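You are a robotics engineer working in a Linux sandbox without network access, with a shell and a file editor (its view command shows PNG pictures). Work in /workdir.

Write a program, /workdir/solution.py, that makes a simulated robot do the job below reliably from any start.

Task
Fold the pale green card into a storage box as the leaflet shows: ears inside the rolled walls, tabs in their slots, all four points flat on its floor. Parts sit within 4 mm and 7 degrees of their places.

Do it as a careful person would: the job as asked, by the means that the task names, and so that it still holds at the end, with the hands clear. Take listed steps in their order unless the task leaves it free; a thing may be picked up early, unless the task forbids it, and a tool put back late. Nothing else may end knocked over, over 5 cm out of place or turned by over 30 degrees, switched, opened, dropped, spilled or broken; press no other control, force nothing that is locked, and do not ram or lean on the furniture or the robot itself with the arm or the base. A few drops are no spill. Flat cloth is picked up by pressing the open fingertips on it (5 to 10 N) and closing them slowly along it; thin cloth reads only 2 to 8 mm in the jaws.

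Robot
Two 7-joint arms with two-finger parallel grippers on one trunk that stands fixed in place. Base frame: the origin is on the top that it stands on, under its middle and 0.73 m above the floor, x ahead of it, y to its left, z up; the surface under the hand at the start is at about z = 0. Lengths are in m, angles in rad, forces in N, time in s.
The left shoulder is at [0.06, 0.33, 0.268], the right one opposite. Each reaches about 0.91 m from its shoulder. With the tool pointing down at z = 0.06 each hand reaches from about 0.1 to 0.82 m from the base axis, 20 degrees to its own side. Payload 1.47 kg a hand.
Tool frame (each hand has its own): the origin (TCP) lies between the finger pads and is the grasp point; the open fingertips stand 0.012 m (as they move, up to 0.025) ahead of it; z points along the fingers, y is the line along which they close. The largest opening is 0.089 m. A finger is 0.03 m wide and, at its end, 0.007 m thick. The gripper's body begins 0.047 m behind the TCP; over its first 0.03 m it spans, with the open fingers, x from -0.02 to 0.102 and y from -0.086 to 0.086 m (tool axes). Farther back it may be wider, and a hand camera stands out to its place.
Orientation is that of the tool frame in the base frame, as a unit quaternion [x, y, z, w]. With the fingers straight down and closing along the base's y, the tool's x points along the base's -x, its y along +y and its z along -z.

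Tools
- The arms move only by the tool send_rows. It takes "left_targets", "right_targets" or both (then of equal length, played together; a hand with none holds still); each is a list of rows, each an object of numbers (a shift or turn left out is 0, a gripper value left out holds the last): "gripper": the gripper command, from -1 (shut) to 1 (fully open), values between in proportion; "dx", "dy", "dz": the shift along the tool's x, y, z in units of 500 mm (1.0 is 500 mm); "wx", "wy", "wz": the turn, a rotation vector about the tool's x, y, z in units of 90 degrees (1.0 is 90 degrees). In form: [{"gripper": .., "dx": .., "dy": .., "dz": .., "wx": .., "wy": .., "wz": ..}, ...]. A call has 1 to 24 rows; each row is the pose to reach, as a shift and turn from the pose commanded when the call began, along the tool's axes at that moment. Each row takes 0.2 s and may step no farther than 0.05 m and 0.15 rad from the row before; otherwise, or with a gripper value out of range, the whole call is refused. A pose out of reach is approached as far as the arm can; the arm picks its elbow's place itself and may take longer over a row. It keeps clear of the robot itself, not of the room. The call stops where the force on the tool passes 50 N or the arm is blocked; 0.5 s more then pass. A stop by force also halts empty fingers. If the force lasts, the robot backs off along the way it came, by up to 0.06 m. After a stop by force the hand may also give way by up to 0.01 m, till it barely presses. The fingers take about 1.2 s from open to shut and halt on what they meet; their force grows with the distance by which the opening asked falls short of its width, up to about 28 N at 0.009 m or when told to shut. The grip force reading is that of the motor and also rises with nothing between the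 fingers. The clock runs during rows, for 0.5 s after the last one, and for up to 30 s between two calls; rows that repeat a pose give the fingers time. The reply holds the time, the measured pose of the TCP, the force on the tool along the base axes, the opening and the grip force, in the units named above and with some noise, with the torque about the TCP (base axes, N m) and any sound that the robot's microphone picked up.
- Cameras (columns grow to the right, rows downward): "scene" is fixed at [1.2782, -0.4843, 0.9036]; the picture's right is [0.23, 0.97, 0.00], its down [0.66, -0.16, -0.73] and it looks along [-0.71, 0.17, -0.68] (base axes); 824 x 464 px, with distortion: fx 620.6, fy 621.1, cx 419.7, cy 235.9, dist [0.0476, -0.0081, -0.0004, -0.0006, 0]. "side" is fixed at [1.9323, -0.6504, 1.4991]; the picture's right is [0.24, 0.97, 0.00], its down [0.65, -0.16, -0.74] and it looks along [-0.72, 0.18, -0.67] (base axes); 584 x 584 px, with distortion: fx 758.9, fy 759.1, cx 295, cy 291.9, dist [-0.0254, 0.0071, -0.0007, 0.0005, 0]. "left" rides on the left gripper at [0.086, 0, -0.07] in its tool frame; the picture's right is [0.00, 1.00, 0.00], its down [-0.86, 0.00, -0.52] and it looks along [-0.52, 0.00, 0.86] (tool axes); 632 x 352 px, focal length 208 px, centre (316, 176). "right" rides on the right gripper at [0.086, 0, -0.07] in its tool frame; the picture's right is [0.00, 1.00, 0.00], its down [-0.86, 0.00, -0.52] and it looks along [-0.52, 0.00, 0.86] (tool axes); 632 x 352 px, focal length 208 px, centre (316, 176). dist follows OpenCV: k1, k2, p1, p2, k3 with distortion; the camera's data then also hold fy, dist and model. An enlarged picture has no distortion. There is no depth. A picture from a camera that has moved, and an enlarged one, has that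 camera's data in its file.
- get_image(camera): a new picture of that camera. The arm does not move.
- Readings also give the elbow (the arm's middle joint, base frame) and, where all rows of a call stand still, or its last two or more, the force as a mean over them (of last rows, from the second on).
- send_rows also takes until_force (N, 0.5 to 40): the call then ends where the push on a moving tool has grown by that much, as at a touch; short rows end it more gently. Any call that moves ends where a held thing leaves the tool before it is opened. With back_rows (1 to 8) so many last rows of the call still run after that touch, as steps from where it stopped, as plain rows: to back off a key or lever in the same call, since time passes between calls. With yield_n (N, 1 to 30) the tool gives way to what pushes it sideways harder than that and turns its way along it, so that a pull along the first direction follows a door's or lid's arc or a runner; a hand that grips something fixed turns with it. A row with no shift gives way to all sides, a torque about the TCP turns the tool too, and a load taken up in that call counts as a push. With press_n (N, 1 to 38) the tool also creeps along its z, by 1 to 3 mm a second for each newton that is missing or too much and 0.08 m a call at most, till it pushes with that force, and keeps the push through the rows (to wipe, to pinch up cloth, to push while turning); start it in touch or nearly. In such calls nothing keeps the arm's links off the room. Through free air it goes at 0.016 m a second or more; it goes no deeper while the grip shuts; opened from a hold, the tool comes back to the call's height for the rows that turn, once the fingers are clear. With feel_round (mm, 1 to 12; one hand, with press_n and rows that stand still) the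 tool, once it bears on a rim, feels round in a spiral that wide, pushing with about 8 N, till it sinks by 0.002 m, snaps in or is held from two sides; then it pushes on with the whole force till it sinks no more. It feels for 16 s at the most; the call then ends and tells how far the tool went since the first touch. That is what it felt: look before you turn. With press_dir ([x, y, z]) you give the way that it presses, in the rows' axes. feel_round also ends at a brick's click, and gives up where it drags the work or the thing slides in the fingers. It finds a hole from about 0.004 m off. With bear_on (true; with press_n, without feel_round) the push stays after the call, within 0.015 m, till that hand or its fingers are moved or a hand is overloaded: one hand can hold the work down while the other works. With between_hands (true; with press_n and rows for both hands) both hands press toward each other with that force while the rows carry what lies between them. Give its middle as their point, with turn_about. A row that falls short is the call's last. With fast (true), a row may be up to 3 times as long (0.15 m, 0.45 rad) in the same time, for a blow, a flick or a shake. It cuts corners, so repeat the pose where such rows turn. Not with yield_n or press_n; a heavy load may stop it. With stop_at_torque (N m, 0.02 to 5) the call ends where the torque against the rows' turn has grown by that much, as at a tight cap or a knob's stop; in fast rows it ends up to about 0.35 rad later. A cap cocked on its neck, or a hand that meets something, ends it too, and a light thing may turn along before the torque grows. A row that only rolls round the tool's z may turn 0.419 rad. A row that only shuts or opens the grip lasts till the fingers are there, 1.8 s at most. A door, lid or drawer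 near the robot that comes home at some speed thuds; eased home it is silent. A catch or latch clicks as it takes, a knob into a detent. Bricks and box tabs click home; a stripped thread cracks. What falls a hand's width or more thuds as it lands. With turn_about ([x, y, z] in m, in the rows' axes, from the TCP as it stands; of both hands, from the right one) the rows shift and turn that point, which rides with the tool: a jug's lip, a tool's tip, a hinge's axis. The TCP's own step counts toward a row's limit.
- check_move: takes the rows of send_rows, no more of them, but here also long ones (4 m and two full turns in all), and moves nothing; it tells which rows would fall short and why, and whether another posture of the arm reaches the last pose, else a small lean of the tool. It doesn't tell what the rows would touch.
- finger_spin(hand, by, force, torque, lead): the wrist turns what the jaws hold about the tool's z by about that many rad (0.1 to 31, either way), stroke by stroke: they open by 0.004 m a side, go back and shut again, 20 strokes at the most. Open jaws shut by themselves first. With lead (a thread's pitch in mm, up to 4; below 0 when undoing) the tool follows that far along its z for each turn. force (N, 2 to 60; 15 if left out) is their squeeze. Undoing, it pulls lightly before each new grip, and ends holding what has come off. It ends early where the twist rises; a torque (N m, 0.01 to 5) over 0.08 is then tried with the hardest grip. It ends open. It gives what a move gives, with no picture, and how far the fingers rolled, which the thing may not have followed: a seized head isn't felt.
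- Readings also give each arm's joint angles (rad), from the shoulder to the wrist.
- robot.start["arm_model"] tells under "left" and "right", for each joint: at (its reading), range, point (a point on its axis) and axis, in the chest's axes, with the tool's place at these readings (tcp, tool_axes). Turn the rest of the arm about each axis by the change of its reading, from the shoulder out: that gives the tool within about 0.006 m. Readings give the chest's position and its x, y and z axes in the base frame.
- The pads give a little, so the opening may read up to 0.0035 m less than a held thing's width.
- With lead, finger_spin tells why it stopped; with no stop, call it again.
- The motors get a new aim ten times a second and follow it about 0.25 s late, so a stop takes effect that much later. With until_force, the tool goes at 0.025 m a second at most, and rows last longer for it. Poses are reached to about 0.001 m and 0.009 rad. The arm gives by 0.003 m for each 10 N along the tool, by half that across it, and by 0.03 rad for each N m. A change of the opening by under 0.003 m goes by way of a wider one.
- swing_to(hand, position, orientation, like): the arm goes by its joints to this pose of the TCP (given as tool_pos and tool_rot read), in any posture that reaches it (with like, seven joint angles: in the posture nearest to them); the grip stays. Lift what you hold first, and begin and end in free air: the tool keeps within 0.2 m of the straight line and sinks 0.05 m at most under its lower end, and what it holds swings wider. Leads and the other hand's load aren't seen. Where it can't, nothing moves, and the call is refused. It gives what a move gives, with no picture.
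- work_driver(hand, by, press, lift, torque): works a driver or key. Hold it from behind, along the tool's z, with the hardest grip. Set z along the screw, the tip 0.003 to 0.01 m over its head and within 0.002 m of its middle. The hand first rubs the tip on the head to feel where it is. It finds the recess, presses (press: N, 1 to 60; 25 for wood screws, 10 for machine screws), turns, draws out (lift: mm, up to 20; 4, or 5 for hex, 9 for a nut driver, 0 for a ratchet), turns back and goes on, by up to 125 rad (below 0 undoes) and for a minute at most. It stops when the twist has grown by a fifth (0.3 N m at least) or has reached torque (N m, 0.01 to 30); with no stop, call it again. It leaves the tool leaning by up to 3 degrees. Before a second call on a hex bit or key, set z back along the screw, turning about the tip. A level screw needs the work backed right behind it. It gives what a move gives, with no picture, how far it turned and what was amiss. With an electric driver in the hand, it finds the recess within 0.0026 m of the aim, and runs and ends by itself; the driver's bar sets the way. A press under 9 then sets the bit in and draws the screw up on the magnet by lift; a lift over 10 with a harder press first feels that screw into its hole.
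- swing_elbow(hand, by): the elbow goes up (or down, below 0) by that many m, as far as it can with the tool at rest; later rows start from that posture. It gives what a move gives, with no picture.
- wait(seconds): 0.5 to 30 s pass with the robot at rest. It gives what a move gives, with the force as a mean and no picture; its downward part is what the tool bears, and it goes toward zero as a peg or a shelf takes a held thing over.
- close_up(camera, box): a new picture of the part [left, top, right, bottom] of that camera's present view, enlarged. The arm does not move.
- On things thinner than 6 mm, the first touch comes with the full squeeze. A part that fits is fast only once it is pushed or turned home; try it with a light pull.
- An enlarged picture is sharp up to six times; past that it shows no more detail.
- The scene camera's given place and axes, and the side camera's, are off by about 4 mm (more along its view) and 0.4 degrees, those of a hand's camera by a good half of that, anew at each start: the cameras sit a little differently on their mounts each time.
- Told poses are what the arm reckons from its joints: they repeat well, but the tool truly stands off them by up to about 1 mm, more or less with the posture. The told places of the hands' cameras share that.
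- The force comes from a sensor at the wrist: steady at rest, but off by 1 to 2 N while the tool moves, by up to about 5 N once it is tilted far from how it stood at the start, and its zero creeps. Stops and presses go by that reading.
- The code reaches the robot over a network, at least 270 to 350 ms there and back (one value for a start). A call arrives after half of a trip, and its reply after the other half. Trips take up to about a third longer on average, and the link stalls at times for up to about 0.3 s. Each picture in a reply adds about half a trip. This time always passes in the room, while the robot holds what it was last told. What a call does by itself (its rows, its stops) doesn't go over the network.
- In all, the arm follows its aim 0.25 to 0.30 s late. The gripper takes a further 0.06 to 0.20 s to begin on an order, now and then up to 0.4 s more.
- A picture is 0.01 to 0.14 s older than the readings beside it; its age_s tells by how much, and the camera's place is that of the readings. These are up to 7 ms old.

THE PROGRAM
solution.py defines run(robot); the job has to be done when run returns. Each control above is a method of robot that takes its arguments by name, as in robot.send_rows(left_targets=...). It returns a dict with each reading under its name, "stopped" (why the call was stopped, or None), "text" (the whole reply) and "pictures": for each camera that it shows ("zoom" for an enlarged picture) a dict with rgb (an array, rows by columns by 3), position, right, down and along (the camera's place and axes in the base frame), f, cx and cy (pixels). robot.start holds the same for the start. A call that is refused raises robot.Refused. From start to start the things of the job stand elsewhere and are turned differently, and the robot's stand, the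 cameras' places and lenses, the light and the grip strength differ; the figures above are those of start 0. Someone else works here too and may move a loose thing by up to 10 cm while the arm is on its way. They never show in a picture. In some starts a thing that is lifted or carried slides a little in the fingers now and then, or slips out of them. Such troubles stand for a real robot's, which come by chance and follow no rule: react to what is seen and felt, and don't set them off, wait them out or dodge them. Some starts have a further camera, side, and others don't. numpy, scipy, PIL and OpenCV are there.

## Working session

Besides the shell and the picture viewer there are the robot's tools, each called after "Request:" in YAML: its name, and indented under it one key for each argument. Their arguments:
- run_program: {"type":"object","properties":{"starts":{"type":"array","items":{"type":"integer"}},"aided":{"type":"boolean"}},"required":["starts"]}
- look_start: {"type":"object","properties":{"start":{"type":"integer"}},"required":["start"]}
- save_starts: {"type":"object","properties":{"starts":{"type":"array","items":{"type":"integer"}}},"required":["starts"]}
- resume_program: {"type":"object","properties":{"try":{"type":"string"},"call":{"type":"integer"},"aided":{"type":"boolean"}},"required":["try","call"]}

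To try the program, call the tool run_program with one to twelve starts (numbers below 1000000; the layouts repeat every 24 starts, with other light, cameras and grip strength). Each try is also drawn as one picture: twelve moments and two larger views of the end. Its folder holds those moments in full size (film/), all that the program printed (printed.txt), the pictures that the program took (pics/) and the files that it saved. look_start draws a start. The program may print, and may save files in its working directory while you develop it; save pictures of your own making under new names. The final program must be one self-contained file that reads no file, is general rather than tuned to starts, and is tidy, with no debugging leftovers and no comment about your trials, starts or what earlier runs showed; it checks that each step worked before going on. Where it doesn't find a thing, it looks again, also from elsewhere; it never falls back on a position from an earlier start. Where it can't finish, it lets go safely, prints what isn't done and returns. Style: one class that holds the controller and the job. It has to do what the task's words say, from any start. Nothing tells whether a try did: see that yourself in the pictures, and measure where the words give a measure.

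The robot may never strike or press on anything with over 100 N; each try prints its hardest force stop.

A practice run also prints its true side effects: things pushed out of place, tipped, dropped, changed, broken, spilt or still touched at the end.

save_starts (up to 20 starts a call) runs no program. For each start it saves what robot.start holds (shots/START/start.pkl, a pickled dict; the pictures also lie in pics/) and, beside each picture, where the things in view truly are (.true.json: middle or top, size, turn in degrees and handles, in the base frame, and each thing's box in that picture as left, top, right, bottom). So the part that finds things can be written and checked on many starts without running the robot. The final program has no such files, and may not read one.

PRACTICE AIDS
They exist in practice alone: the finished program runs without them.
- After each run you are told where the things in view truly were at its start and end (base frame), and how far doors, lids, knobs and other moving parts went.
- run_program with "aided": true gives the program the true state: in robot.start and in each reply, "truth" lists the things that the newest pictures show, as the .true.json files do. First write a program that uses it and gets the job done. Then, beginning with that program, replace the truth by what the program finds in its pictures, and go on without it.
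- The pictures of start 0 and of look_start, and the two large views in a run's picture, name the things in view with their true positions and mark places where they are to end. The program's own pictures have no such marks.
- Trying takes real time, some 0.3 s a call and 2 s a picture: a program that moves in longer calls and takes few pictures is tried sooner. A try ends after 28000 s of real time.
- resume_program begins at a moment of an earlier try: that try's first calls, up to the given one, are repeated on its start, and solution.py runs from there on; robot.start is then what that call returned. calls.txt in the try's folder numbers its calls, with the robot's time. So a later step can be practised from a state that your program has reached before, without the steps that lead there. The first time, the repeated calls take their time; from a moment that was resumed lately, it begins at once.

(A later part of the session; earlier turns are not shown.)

View /workdir/pics/m.png

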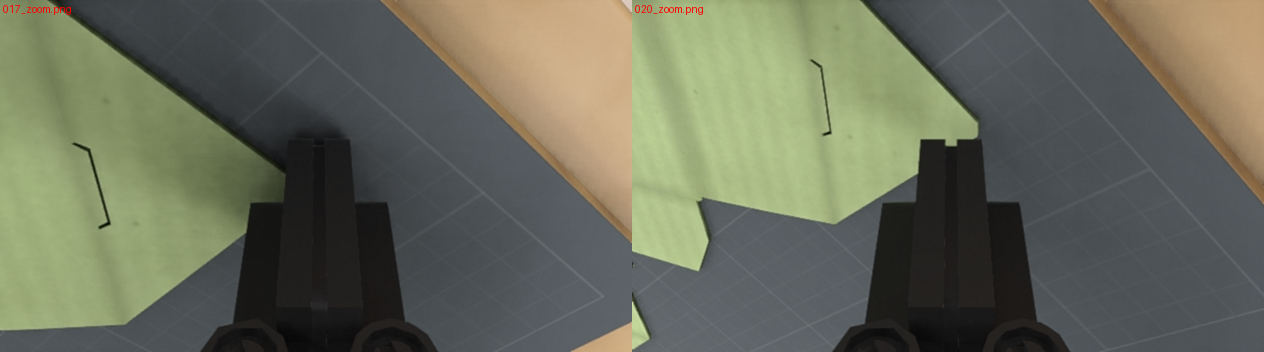

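```bash
cd /workdir; ls dev runs; cat dev/lib0.py; cat dev/b.sh
```

```text
dev:
b.sh
e1.py
e2.py
e3.py
e4.py
e5.py
e6.py
e7.py
geo.py
kin.py
lib0.py
mont.py
rect.py

runs:
003_start0
004_start3
005_start2
006_start2
007_start2
008_start2
009_start2
010_start2
011_start10
012_start1
013_start1
import numpy as np, cv2, pickle
from scipy.spatial.transform import Rotation as Rot, Slerp
np.set_printoptions(precision=4, suppress=True, linewidth=160)
UP=np.array([0,0,1.])
def unit(v):
    v=np.asarray(v,float); return v/np.linalg.norm(v)
def frame(z,x):
    z=unit(z); x=unit(np.asarray(x,float)-np.dot(x,z)*z)
    return np.column_stack([x,np.cross(z,x),z])
def rotv(v): return Rot.from_rotvec(v).as_matrix()
def logm(R): return Rot.from_matrix(R).as_rotvec()
def rz(a): return rotv([0,0,a])
D=np.radians
class Bot:
    def __init__(s,robot):
        s.r=robot; s.last=robot.start; s.cmd={}; s.n=0; s.truth={}
        s.note(robot.start)
        for h in ('left','right'): s.sync(h)
    def meas(s,h):
        return np.array(s.last[h+'_tool_pos']), Rot.from_quat(s.last[h+'_tool_rot']).as_matrix()
    def sync(s,h): s.cmd[h]=s.meas(h)
    def note(s,rep):
        if 'left_tool_pos' in rep or 'right_tool_pos' in rep: s.last={**s.last,**rep}
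        tr=rep.get('truth')
        if tr:
            if isinstance(tr,dict): tr=tr.get('things',tr)
            s.seen={t['name'].replace('pale green storage box','').strip() or 'floor':t for t in tr}
            s.truth.update(s.seen)
        return rep
    def call(s,name,**kw):
        s.n+=1
        rep=s.note(getattr(s.r,name)(**kw))
        ex=[l for l in rep['text'].split('\n') if l and not l.startswith(('time_s','left_','right_','chest','left joints allow','right joints allow')) and 'cx and cy' not in l]
        ex=[l.split(': the force on')[0] for l in ex if l!='taken']
        if ex: print(f'<{s.n}>',' | '.join(ex)[:400])
        return rep
    def row(s,h,p,R,g):
        p0,R0=s.cmd[h]
        d=R0.T@(p-p0)/0.5; w=logm(R0.T@R)/(np.pi/2)
        r=dict(dx=d[0],dy=d[1],dz=d[2],wx=w[0],wy=w[1],wz=w[2])
        if g is not None: r['gripper']=g
        return {k:float(v) for k,v in r.items()}
    def dense(s,h,way,step,turn):
        out=[]; p0,R0=s.cmd[h]
        for w in way:
            p,R=np.asarray(w[0],float),w[1]; g=w[2] if len(w)>2 else None
            dw=logm(R0.T@R)
            n=max(1,int(np.ceil(max(np.linalg.norm(p-p0)/step,np.linalg.norm(dw)/turn)-1e-9)))
            for i in range(1,n+1): out.append((p0+(p-p0)*i/n,R0@rotv(dw*i/n),g))
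            p0,R0=p,R
        return out
    def go(s,step=0.04,turn=0.13,left=None,right=None,**kw):
        paths={h:s.dense(h,w,step,turn) for h,w in (('left',left),('right',right)) if w}
        n=max(map(len,paths.values()))
        for h in paths: paths[h]+= [paths[h][-1]]*(n-len(paths[h]))
        for i in range(0,n,24):
            p0s=dict(s.cmd)
            rep=s.call('send_rows',**{h+'_targets':[s.row(h,*w) for w in P[i:i+24]] for h,P in paths.items()},**kw)
            for h,P in paths.items():
                s.cmd[h]=P[i:i+24][-1][:2]
                off=np.linalg.norm(s.meas(h)[0]-s.cmd[h][0])
                if off>0.004 and not rep['stopped'] and 'press_n' not in kw: print('OFF',h,off,s.last[h+'_joint angles'])
                if 'press_n' in kw or (off>0.004 and not rep['stopped']): s.sync(h)
                elif rep['stopped']:
                    m=s.meas(h)[0]; Q=[p0s[h]]+[w[:2] for w in P[i:i+24]]; best=None
                    for (a,Ra),(c,Rc) in zip(Q,Q[1:]):
                        f=np.clip((m-a)@(c-a)/max((c-a)@(c-a),1e-12),0,1); x=a+f*(c-a); e=np.linalg.norm(x-m)
                        if best is None or e<best[0]: best=(e,x,Ra@rotv(f*logm(Ra.T@Rc)))
                    s.cmd[h]=best[1:]
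            if rep['stopped'] or 'out of reach' in rep['text']: break
        return rep
    def mv(s,h,way,**kw): return s.go(**{h:way},**kw)
    def grip(s,h,g): return s.mv(h,[(*s.cmd[h],g)])
    def show(s,h,tag=''):
        p,R=s.meas(h); L=s.last
        print(f"[{s.n}] {tag} {h} t={L['time_s']} err={((p-s.cmd[h][0])*1e3).round(1)} F={L[h+'_force']} o={L[h+'_opening']}")
    def zoom(s,cam,pt,half):
        c=s.r.start['pictures'][cam] if cam in ('scene','side') else None
        v=np.asarray(pt)-c['position']; z=v@c['along']
        u=c['cx']+c['f']*(v@c['right'])/z; w=c['cy']+c['f']*(v@c['down'])/z
        H,W=c['rgb'].shape[:2]; a=c['f']*half/z; b=a*W/H
        box=[int(max(0,u-b)),int(max(0,w-a)),int(min(W,u+b)),int(min(H,w+a))]
        return s.call('close_up',camera=cam,box=box)
    def hz(s,h,pt,half):
        p,R=s.meas(h); c=p+R@[0.086,0,-0.07]; v=R.T@(np.asarray(pt)-c); z=v@[-.517,0,.856]
        u=316+208*v[1]/z; w=176+208*(v@[-.856,0,-.517])/z; a=max(30,208*half/z); bb=a*632/352
        return s.call('close_up',camera=h,box=[int(max(0,u-bb)),int(max(0,w-a)),int(min(632,u+bb)),int(min(352,w+a))])
    def angles(s,tag=''):
        print(f'[{s.n}] {tag}',{k:t['now'] for k,t in s.seen.items() if 'now' in t and abs(t['now'])>0.5}, {k:s.seen['floor'][k] for k in('centre','yaw','tilt')} if 'floor' in s.seen else '')
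def tipof(o): return np.sqrt(.055**2-(o/2-.009)**2)-.0299
def gcmd(o): return float(np.clip(o/0.0888*2-1,-1,1))
ZB=0.009
class KF:
    "card frame: x along the working flap, z up from the board"
    def __init__(s,c,ang):
        s.o=np.array([c[0],c[1],ZB]); s.R=rz(ang); s.ang=ang
    def p(s,x,y,z): return s.o+s.R@np.array([x,y,z])*1e-3
    def v(s,x,y,z): return s.R@np.array([x,y,z],float)
    def inv(s,p): return s.R.T@(np.asarray(p)-s.o)*1e3
    def tool(s,r,z,t,o,side,cam=1,y=0):
        "pose that puts the end of the outer (side=1) / inner (-1) pad or the middle (0) at (r,z); t tilt deg"
        t=D(t); zt=s.v(-np.sin(t),0,-np.cos(t)); n=s.v(np.cos(t),0,-np.sin(t))
        return s.p(r,y,z)-zt*tipof(o*1e-3)-n*side*o*0.5e-3, frame(zt,s.v(0,cam,0))
def chain(w,be):
    w,be=D(w),D(be); e=lambda a:np.array([np.cos(a),np.sin(a)])
    return np.array([55,1.])+50*e(w)+5*e(w+be/2)+47*e(w+be)
def rod(a,t):
    K=np.array([[0,-a[2],a[1]],[a[2],0,-a[0]],[-a[1],a[0],0]]); return np.eye(3)+np.sin(t)*K+(1-np.cos(t))*K@K
class Arm:
    def __init__(s,h,st):
        m=st['arm_model'][h]; o=np.array(st['chest position'])
        s.q0=np.array(m['at']); s.lim=np.array(m['range']); s.pt=np.array(m['point'])+o
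        s.ax=np.array(m['axis']); s.ax/=np.linalg.norm(s.ax,axis=1)[:,None]; s.tcp=np.array(m['tcp'])+o; s.R=np.array(m['tool_axes']).T
    def fk(s,q):
        R=np.eye(3); t=np.zeros(3); pts=[];axs=[]
        for i in range(7):
            pts.append(R@s.pt[i]+t); axs.append(R@s.ax[i])
            r=rod(s.ax[i],q[i]-s.q0[i]); t=t+R@(s.pt[i]-r@s.pt[i]); R=R@r
        return R@s.tcp+t,R@s.R,np.array(pts),np.array(axs)
    def ik(s,p,R,q=None,it=100,up=0.0):
        if q is None:
            d=p-s.pt[0]; q=np.array([np.arctan2(d[1],d[0])*s.ax[0][2],0.5,0,1.6,0,1.0,0])
            Q=s.fk(q)[1]; M=Q.T@R; q[6]=np.arctan2(M[1,0]-M[0,1],M[0,0]+M[1,1])*np.sign(s.ax[6]@s.R[:,2])
        q=np.array(q,float)
        for _ in range(it):
            P,Q,pts,axs=s.fk(q)
            e=np.r_[p-P,0.3*logm(R@Q.T)]
            J=np.vstack([np.cross(axs,P-pts).T,0.3*axs.T])
            dq=J.T@np.linalg.solve(J@J.T+2e-4*np.eye(6),e)
            if up:
                g=np.r_[np.cross(axs[:3],pts[3]-pts[:3])[:,2],0,0,0,0]; dq+=up*(np.eye(7)-np.linalg.pinv(J)@J)@g
            dq*=min(1,0.3/np.abs(dq).max())
            q=np.clip(q+dq,s.lim[:,0]+0.03,s.lim[:,1]-0.03)
            if np.abs(dq).max()<1e-4: break
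        return q,np.linalg.norm(e)
def swing(b,h,p,R):
    q,e=Arm(h,b.r.start).ik(np.array(p),R,up=1.0); print('swing',h,q,round(e,4))
    b.call('swing_to',hand=h,position=list(map(float,p)),orientation=list(map(float,Rot.from_matrix(R).as_quat())),like=list(map(float,q))); b.sync(h); b.cmd[h]=(np.array(p),R)
    print(b.last[h+'_joint angles'])
#!/bin/bash
cat /workdir/dev/lib0.py "$@" > /workdir/solution.py
```

```bash
cd /workdir; cat dev/e7.py; cat dev/e6.py; cat dev/mont.py; cat dev/rect.py; ls start0/pics; ls shots/1 shots/1/pics
```

```text
def run(robot):
    b=Bot(robot); W,H='left','right'
    K=KF([0.385,0.436],D(89))
    cam=1
    def fin(r,z,t):
        p,R=K.tool(r,z,t,0,0,cam); return p+0.007*K.v(np.cos(D(t)),0,-np.sin(D(t))),R
    def look(tag,half=0.04):
        p,R=b.meas(W); b.hz(W,p+R[:,2]*0.025,half); b.angles(tag)
    b.mv(W,[(*fin(210,40,0),-1),fin(210,6,0)]); b.show(W)
    b.mv(W,[fin(210,-5,0)],until_force=1.5,step=0.001); b.show(W)
    dz=(b.cmd[W][0]-fin(210,0,0)[0])[2]*1e3; print('dz',dz)
    z0=dz+0.3
    b.mv(W,[fin(206,z0,0)]*2)
    b.mv(W,[fin(196,z0,0)],until_force=1.5,step=0.0005); b.show(W)
    r0=K.inv(b.cmd[W][0]-fin(0,z0,0)[0]+K.o)[0]; print('r0',r0)
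    look('edge')
    L=r0-55
    def arc(a,dr,t): return fin(55+(L-dr)*np.cos(D(a)),z0+(L-dr)*np.sin(D(a)),t)
    b.mv(W,[arc(0,0.6,0),arc(2,0.9,0),arc(5,1.5,8),arc(10,3,18)],step=0.003,turn=0.04); b.show(W); look('a10')
    b.mv(W,[arc(15,4.5,26),arc(20,6,30)],step=0.006,turn=0.06); b.show(W); look('a20')
    b.mv(W,[arc(30,9,30),arc(40,11,30)],step=0.006,turn=0.06); b.show(W); look('a40')
    b.mv(W,[arc(50,12,30),arc(60,12,30)],step=0.008,turn=0.06); b.show(W); look('a60')
    b.mv(W,[arc(70,15,30),arc(80,20,30)],step=0.008,turn=0.06); b.show(W); look('a80')
    b.mv(W,[arc(90,22,25),arc(100,22,15),arc(108,22,10)],step=0.008,turn=0.06); b.show(W); look('a108')
    b.mv(W,[arc(90,22,10),arc(70,10,10),arc(60,-30,10)],step=0.012,turn=0.06); b.show(W); b.zoom('scene',K.p(50,0,70),0.12); b.angles()
def run(robot):
    b=Bot(robot); W,H='left','right'
    T=b.truth; K=KF(T['floor']['centre'],D(T['floor']['yaw']+180))
    J=lambda h: print(h,b.last[h+'_joint angles'],b.last[h+'_elbow'])
    def look(tag,half=0.09,z=50,x=50):
        b.zoom('scene',K.p(x,0,z),half); b.angles(tag)
    cam=1
    b.mv(W,[(*K.tool(215,150,4,60,1,cam),gcmd(0.06))]); J(W)
    # holder
    az=unit([0.06,-0.33,0]-K.o*[1,1,0]); t=D(40)
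    zt=-az*np.sin(t)-UP*np.cos(t); RH=frame(zt,-np.cross(UP,az))
    hp=lambda z: K.p(-35,0,z)-zt*0.0244
    b.mv(H,[([0.25,0.0,0.35],b.cmd[H][1],-1)])
    swing(b,H,[0.29,0.2,0.25],RH)
    b.mv(H,[(hp(100)+0.03*az,RH)]); J(H); b.show(H)
    b.call('get_image',camera='scene'); b.angles(); K=KF(T['floor']['centre'],D(T['floor']['yaw']+180))
    b.mv(H,[(hp(22),RH)]); J(H); b.show(H)
    b.mv(H,[(hp(0),RH)],until_force=2,step=0.001); b.show(H)
    b.mv(H,[b.cmd[H]]*4,press_n=6,press_dir=list(map(float,RH.T@-UP)),bear_on=True); b.show(H)
    b.mv(W,[K.tool(212,8,4,60,1,cam)]); J(W); b.show(W)
    b.mv(W,[K.tool(212,-5,4,60,1,cam)],until_force=1.5,step=0.001); b.show(W)
    dz=(b.meas(W)[0]-K.tool(212,0,4,60,1,cam)[0])[2]*1e3; print('dz',dz)
    z0=dz+0.3
    b.mv(W,[K.tool(206,z0,4,60,1,cam)]*2)
    b.mv(W,[K.tool(196,z0,4,60,1,cam)],until_force=1.5,step=0.0005); b.show(W)
    r0=K.inv(b.meas(W)[0]-K.tool(0,z0,4,60,1,cam)[0]+K.o)[0]; print('r0',r0)
    look('edge',x=150,z=10)
    L=r0-55
    def arc(a,dr,t): return K.tool(55+(L-dr)*np.cos(D(a)),z0+(L-dr)*np.sin(D(a)),t,60,1,cam)
    b.mv(W,[arc(0,0.6,4),arc(2,0.9,4),arc(5,1.5,10),arc(10,3,20)],step=0.003,turn=0.04); b.show(W); look('a10',x=150)
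    b.mv(W,[arc(15,4.5,28),arc(20,7,30),arc(30,14,30)],step=0.006,turn=0.06); b.show(W); look('a30',x=130)
    b.mv(W,[arc(40,20,30),arc(50,24,28),arc(58,25,20)],step=0.008,turn=0.06); b.show(W); look('a58',x=100,z=80)
    b.grip(W,-1); b.show(W); look('pinch',x=90,z=80)
    b.call('get_image',camera=W)
import sys,glob
from PIL import Image, ImageDraw
def mont(files,out,cols=3,w=640):
    ims=[Image.open(f).convert('RGB') for f in files]
    h=max(int(i.height*w/i.width) for i in ims)
    h=min(h,int(w*0.7))
    W=Image.new('RGB',(cols*w,h*((len(ims)+cols-1)//cols)))
    for k,(i,f) in enumerate(zip(ims,files)):
        sc=min(w/i.width,h/i.height); i=i.resize((int(i.width*sc),int(i.height*sc)),Image.LANCZOS)
        ImageDraw.Draw(i).text((3,3),f.split('/')[-1],fill=(255,0,0))
        W.paste(i,((k%cols)*w,(k//cols)*h))
    W.save(out)
if __name__=='__main__':
    mont(sys.argv[3:],'/workdir/pics/m.png',int(sys.argv[1]),int(sys.argv[2]))
import json,sys,numpy as np,cv2
from PIL import Image
def cam(f):
    c=json.load(open(f.replace('.png','.json'))); 
    for k in('position','right','down','along'): c[k]=np.array(c[k])
    c['rgb']=np.array(Image.open(f).convert('RGB')); return c
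def proj(c,P):
    v=P-c['position']; z=v@c['along']; x=v@c['right']/z; y=v@c['down']/z
    if 'dist' in c:
        k1,k2,p1,p2,k3=c['dist']; r=x*x+y*y; g=1+k1*r+k2*r*r+k3*r**3
        x,y=x*g+2*p1*x*y+p2*(r+2*x*x),y*g+p1*(r+2*y*y)+2*p2*x*y
    return np.stack([c['cx']+c['f']*x,c['cy']+c.get('fy',c['f'])*y],-1)
def rect(c,ctr,yaw,half,res,z):
    t=np.arange(-half,half+res/2,res); X,Y=np.meshgrid(t,-t)
    ca,sa=np.cos(yaw),np.sin(yaw)
    P=np.stack([ctr[0]+ca*X-sa*Y,ctr[1]+sa*X+ca*Y,np.full_like(X,z)],-1)
    uv=proj(c,P).astype(np.float32)-0.5
    return cv2.remap(c['rgb'],uv[...,0],uv[...,1],cv2.INTER_CUBIC)
000_left.json
000_left.png
000_right.json
000_right.png
000_scene.json
000_scene.png
000_side.json
000_side.png
shots/1:
pics
start.pkl

shots/1/pics:
000_left.json
000_left.png
000_left.true.json
000_right.json
000_right.png
000_right.true.json
000_scene.json
000_scene.png
000_scene.true.json
000_side.json
000_side.png
000_side.true.json
```

View /workdir/start0/pics/000_scene.png

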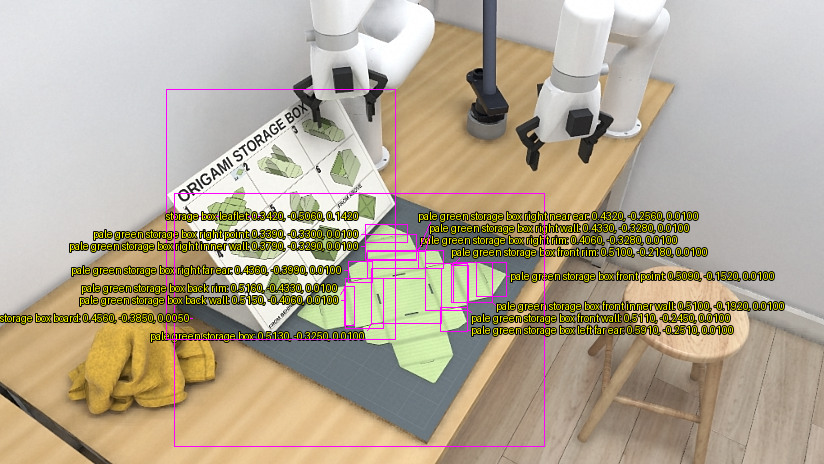

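```bash
cd /workdir; cat runs/013_start1/printed.txt; ls runs/013_start1 runs/013_start1/pics; cat runs/009_start2/printed.txt; cat dev/e4.py; cat dev/e3.py | head -50
```

```text
[1]  left t=18.6 err=[0.  0.  0.1] F=[-0.4, 0.1, 0.3] o=0.0
<2> stopped in row 9 (left hand)
[2]  left t=21.1 err=[ 0.4 -0.1  0. ] F=[-0.2, 0.3, 0.0] o=0.0
dz -0.05863986500213858
<4> stopped in row 13 (left hand)
[4]  left t=25.8 err=[-0.1  0.   0.9] F=[0.2, -0.3, 0.7] o=0.0
r0 200.42949539796598
[5] edge {} {'centre': [0.385, 0.436, 0.01], 'yaw': -91.0, 'tilt': 0}
[6]  left t=29.6 err=[-0.4  0.4  0.3] F=[0.0, -0.3, 0.5] o=0.0
[7] a10 {} {'centre': [0.385, 0.436, 0.01], 'yaw': -91.0, 'tilt': 0}
[8]  left t=31.9 err=[-0.4  0.7  0.3] F=[-0.4, -0.6, 1.1] o=0.0
[9] a20 {} {'centre': [0.385, 0.436, 0.01], 'yaw': -91.0, 'tilt': 0}
[10]  left t=35.0 err=[ 0.2  0.5 -0.1] F=[0.1, -0.7, 1.0] o=0.0
[11] a40 {} {'centre': [0.385, 0.436, 0.01], 'yaw': -91.0, 'tilt': 0}
[12]  left t=37.5 err=[0.6 0.3 0.3] F=[0.3, -0.6, 0.9] o=0.0
[13] a60 {} {'centre': [0.385, 0.436, 0.01], 'yaw': -91.0, 'tilt': 0}
[14]  left t=40.0 err=[ 0.5  0.6 -0.3] F=[-0.3, -0.8, 0.8] o=0.0
[15] a80 {} {'centre': [0.385, 0.436, 0.01], 'yaw': -91.0, 'tilt': 0}
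[16]  left t=43.4 err=[-0.3  0.1 -0.7] F=[0.1, 0.0, 0.6] o=0.0
[17] a108 {} {'centre': [0.385, 0.436, 0.01], 'yaw': -91.0, 'tilt': 0}
[18]  left t=47.3 err=[-0.1  0.2  0.1] F=[-0.3, -0.2, -0.2] o=0.0
Traceback (most recent call last):
  File "solution.py", line 164, in run
    b.mv(W,[arc(90,22,10),arc(70,10,10),arc(60,-30,10)],step=0.012,turn=0.06); b.show(W); b.zoom('scene',K.p(50,0,70),0.12); b.angles()
                                                                                          ~~~~~~^^^^^^^^^^^^^^^^^^^^^^^^^^^
  File "solution.py", line 78, in zoom
    c=s.r.start['pictures'][cam] if cam in ('scene','side') else None
      ~~~~~~~~~~~~~~~~~~~~~^^^^^
KeyError: 'scene'
runs/013_start1:
calls.txt
film
film.png
pics
printed.txt
solution.py

runs/013_start1/pics:
017_zoom.json
017_zoom.png
020_zoom.json
020_zoom.png
023_zoom.json
023_zoom.png
025_zoom.json
025_zoom.png
028_zoom.json
028_zoom.png
030_zoom.json
030_zoom.png
033_zoom.json
033_zoom.png
right [-2.265, -0.476, 2.18, 2.272, 0.639, 0.688, 2.623] [0.196, -0.234, 0.5151]
<3> stopped in row 9 (right hand): the force on the tool changed by as much as was asked; the commanded pose now lies on the row's line, as far along as the tool got
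[4]  right t=9.4 p=[ 0.5112 -0.3726  0.0351] err=[0. 0. 0.] rerr=[0. 0. 0.] F=[-1.8, 0.0, 6.9] M=[0.07, 0.03, 0.02] o=0.0 gf=16.7
left [0.632, 0.796, 0.182, 1.445, -0.166, 0.918, -2.316] [0.2529, 0.1779, 0.4359]
<6> stopped in row 11 (left hand): the force on the tool changed by as much as was asked; the commanded pose now lies on the row's line, as far along as the tool got
[6] touch left t=15.3 p=[ 0.5203 -0.1121  0.033 ] err=[0. 0. 0.] rerr=[0. 0. 0.] F=[0.0, 0.1, 0.4] M=[0.01, 0.02, 0.0] o=0.0 gf=16.7
[7]  left t=16.9 p=[ 0.5197 -0.1183  0.0332] err=[ 0.2315 -0.1696 -0.3   ] rerr=[ 0.11 -0.12  0.05] F=[-0.1, 0.0, 0.2] M=[-0.01, -0.02, 0.0] o=0.0 gf=18.5
<8> stopped in row 14 (left hand): the force on the tool changed by as much as was asked; the commanded pose now lies on the row's line, as far along as the tool got
[8] edge left t=20.8 p=[ 0.5199 -0.123   0.0335] err=[0. 0. 0.] rerr=[0. 0. 0.] F=[0.1, 0.9, 0.0] M=[0.04, -0.02, 0.0] o=0.0 gf=18.9
y 0.20914838887094078
[9] dz0 left t=22.3 p=[ 0.5186 -0.1229  0.0334] err=[-0.6817  0.5787 -0.1   ] rerr=[-0.22  0.35  0.17] F=[0.8, 2.3, 0.0] M=[0.07, -0.05, 0.0] o=0.0 gf=18.3
[0.97, 1.95, -0.09]
[10]  {} {'centre': [0.512, -0.332, 0.01], 'yaw': 179.0, 'tilt': 0}
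[11] dz0.003 left t=24.7 p=[ 0.5188 -0.1231  0.0368] err=[-0.4747  0.5786  0.3   ] rerr=[-0.22  0.35  0.17] F=[0.5, 1.3, -0.1] M=[0.04, -0.02, 0.0] o=0.0 gf=18.3
[0.19, 2.07, -0.07]
[12]  {'front point': 0.6} {'centre': [0.512, -0.332, 0.01], 'yaw': 178.0, 'tilt': 0}
[13] dz0.01 left t=27.4 p=[ 0.5188 -0.1239  0.0432] err=[-0.4468  0.5781 -0.3   ] rerr=[-0.22  0.46  0.05] F=[-0.4, 2.6, 0.1] M=[0.08, -0.02, -0.01] o=0.0 gf=18.8
[-0.27, 2.53, -0.02]
[14]  {'front point': 2.1, 'front inner wall': 1.8, 'front rim': 1.8, 'front wall': 0.8} {'centre': [0.512, -0.332, 0.01], 'yaw': 178.0, 'tilt': 0}
[15] dz0.02 left t=30.5 p=[ 0.5189 -0.1258  0.0541] err=[-0.2596  1.1766  0.6   ] rerr=[-0.11  0.46  0.05] F=[-0.4, 3.7, 0.7] M=[0.07, -0.01, -0.01] o=0.0 gf=18.8
[-0.38, 3.09, 0.48]
[16]  {'front point': 5.6, 'front inner wall': 4.2, 'front rim': 4.0, 'front wall': 0.9} {'centre': [0.512, -0.332, 0.01], 'yaw': 178.0, 'tilt': 0}
[17] dz0.03 left t=33.7 p=[ 0.519  -0.1296  0.0645] err=[-0.02    1.3741  1.    ] rerr=[-0.22  0.35  0.05] F=[-0.8, 3.6, 1.0] M=[0.07, 0.01, -0.01] o=0.0 gf=18.9
[-0.79, 3.52, 1.04]
[18]  {'front point': 10.7, 'front inner wall': 7.4, 'front rim': 6.9} {'centre': [0.513, -0.332, 0.01], 'yaw': 178.0, 'tilt': 0}
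[19] dz0.045 left t=37.4 p=[ 0.5192 -0.139   0.0805] err=[0.4941 0.9687 2.    ] rerr=[-0.23  0.23  0.17] F=[0.3, 2.9, 1.2] M=[0.06, -0.03, 0.0] o=0.0 gf=18.6
[0.28, 2.65, 1.1]
[20]  {'front point': 22.7, 'front inner wall': 10.1, 'front rim': 9.6} {'centre': [0.513, -0.333, 0.01], 'yaw': 178.0, 'tilt': 0}
[21] dz0.06 left t=41.3 p=[ 0.5178 -0.1525  0.0935] err=[-0.4522  0.4607  0.    ] rerr=[-0.34  0.35  0.05] F=[0.0, 0.0, -0.1] M=[0.0, 0.01, -0.01] o=0.0 gf=18.6
[0.05, -0.05, -0.15]
[22]  {'front point': 9.6} {'centre': [0.513, -0.333, 0.01], 'yaw': 178.0, 'tilt': 0}
[24]  {'front point': 9.6} {'centre': [0.513, -0.333, 0.01], 'yaw': 178.0, 'tilt': 0}
def run(robot):
    b=Bot(robot)
    T=b.truth; c=np.array(T['floor']['centre']); yaw=D(T['floor']['yaw']-180)
    ex=rz(yaw)[:,0]; ey=rz(yaw)[:,1]
    P=lambda x,y,z: np.array([c[0],c[1],0])+x*ex+y*ey+[0,0,z]
    TIP=0.0243
    R0=frame([0,0,-1],-ex)
    J=lambda h: print(h,b.last[h+'_joint angles'],b.last[h+'_elbow'])
    pl,Rl=b.cmd['left']; pr,Rr=b.cmd['right']
    b.mv('left',[([0.5,0.1,0.25],R0,-1)])
    b.mv('right',[(pr+[0.06,0.06,0],Rr,-1),(P(0,-0.04,0.15),R0),(P(0,-0.04,0.042),R0)]); J('right')
    b.mv('right',[(P(0,-0.04,0.03),R0)],until_force=2,step=0.001)
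    b.mv('right',[b.cmd['right']]*4,press_n=8,bear_on=True); b.show('right')
    h='left'
    b.mv(h,[(P(0,0.22,0.12),R0,-1),(P(0,0.22,0.042),R0)]); J(h)
    b.mv(h,[(P(0,0.22,0.025),R0)],until_force=2,step=0.001); b.show(h,'touch')
    z=b.meas(h)[0][2]+0.0005
    b.mv(h,[(P(0,0.214,z),R0)]*3); b.show(h)
    b.mv(h,[(P(0,0.204,z),R0)],until_force=2,step=0.0005); b.show(h,'edge')
    p=b.cmd[h][0]; y=(p-P(0,0,0))@ey; print('y',y)
    for dz,dy in ((0,0.0005),(0.003,0.0007),(0.01,0.0015),(0.02,0.004),(0.03,0.008),(0.045,0.017),(0.06,0.03)):
        b.mv(h,[(P(0,y-dy,z+dz),R0)]*3,step=0.002); b.show(h,f'dz{dz}'); print(b.last.get('left_mean force'))
        b.zoom('scene',P(0,0.12,0.04),0.08); b.angles()
    b.mv(h,[(P(0,y+0.02,z+0.06),R0)]*3,step=0.005)
    b.zoom('scene',P(0,0.12,0.04),0.08); b.angles()
def run(robot):
    b=Bot(robot); h='right'
    T=b.truth; c=np.array(T['floor']['centre']); yaw=D(T['floor']['yaw']-180)
    ex=rz(yaw)[:,0]; ey=rz(yaw)[:,1]
    P=lambda x,y,z: np.array([c[0],c[1],0])+x*ex+y*ey+[0,0,z]
    p,R=b.cmd[h]
    R0=frame([0,0,-1],-ex)
    J=lambda: print(b.last['right_joint angles'],b.last['right_elbow'])
    b.mv('left',[([0.4,0.25,0.3],b.cmd['left'][1])])
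    b.mv(h,[(p+[0.04,0.1,0.0],R)]); J()
    b.mv(h,[(P(0,0.1,0.2),R0,-1)]); J()
    b.call('swing_elbow',hand=h,by=0.2); J()
    b.mv(h,[(P(0,0.22,0.12),R0,-1),(P(0,0.22,0.045),R0)]); J()
    b.mv(h,[(P(0,0.22,0.025),R0)],until_force=2,step=0.001); b.show(h,'touch')
    z=b.meas(h)[0][2]+0.0004
    b.mv(h,[(P(0,0.22,z),R0)]); b.show(h)
    for y in (0.214,0.210,0.207,0.200):
        b.mv(h,[(P(0,y,z),R0)]*4,step=0.001); b.show(h,f'y{y}'); print(b.last.get('right_mean force'))
        b.zoom('scene',P(0,0.17,0.02),0.05); b.angles()
    for dz in (0.002,0.005,0.01):
        b.mv(h,[(P(0,y-dz/2,z+dz),R0)]*4,step=0.001); b.show(h,f'dz{dz}'); print(b.last.get('right_mean force'))
        b.zoom('scene',P(0,0.17,0.02),0.05); b.angles()
    b.call('get_image',camera='scene'); b.angles()
```

```bash
cd /workdir; python3 dev/mont.py 2 800 runs/013_start1/pics/017_zoom.png runs/013_start1/pics/020_zoom.png runs/013_start1/pics/023_zoom.png runs/013_start1/pics/025_zoom.png; ls pics; ls runs/004_start3/pics
```

```text
all0.png
all1.png
card.png
leaf.png
m.png
000_left.json
000_left.png
000_right.json
000_right.png
000_scene.json
000_scene.png
000_side.json
000_side.png
001_zoom.json
001_zoom.png
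002_zoom.json
002_zoom.png
003_zoom.json
003_zoom.png
004_zoom.json
004_zoom.png
005_zoom.json
005_zoom.png
006_zoom.json
006_zoom.png
007_zoom.json
007_zoom.png
008_zoom.json
008_zoom.png
009_zoom.json
009_zoom.png
010_zoom.json
010_zoom.png
```

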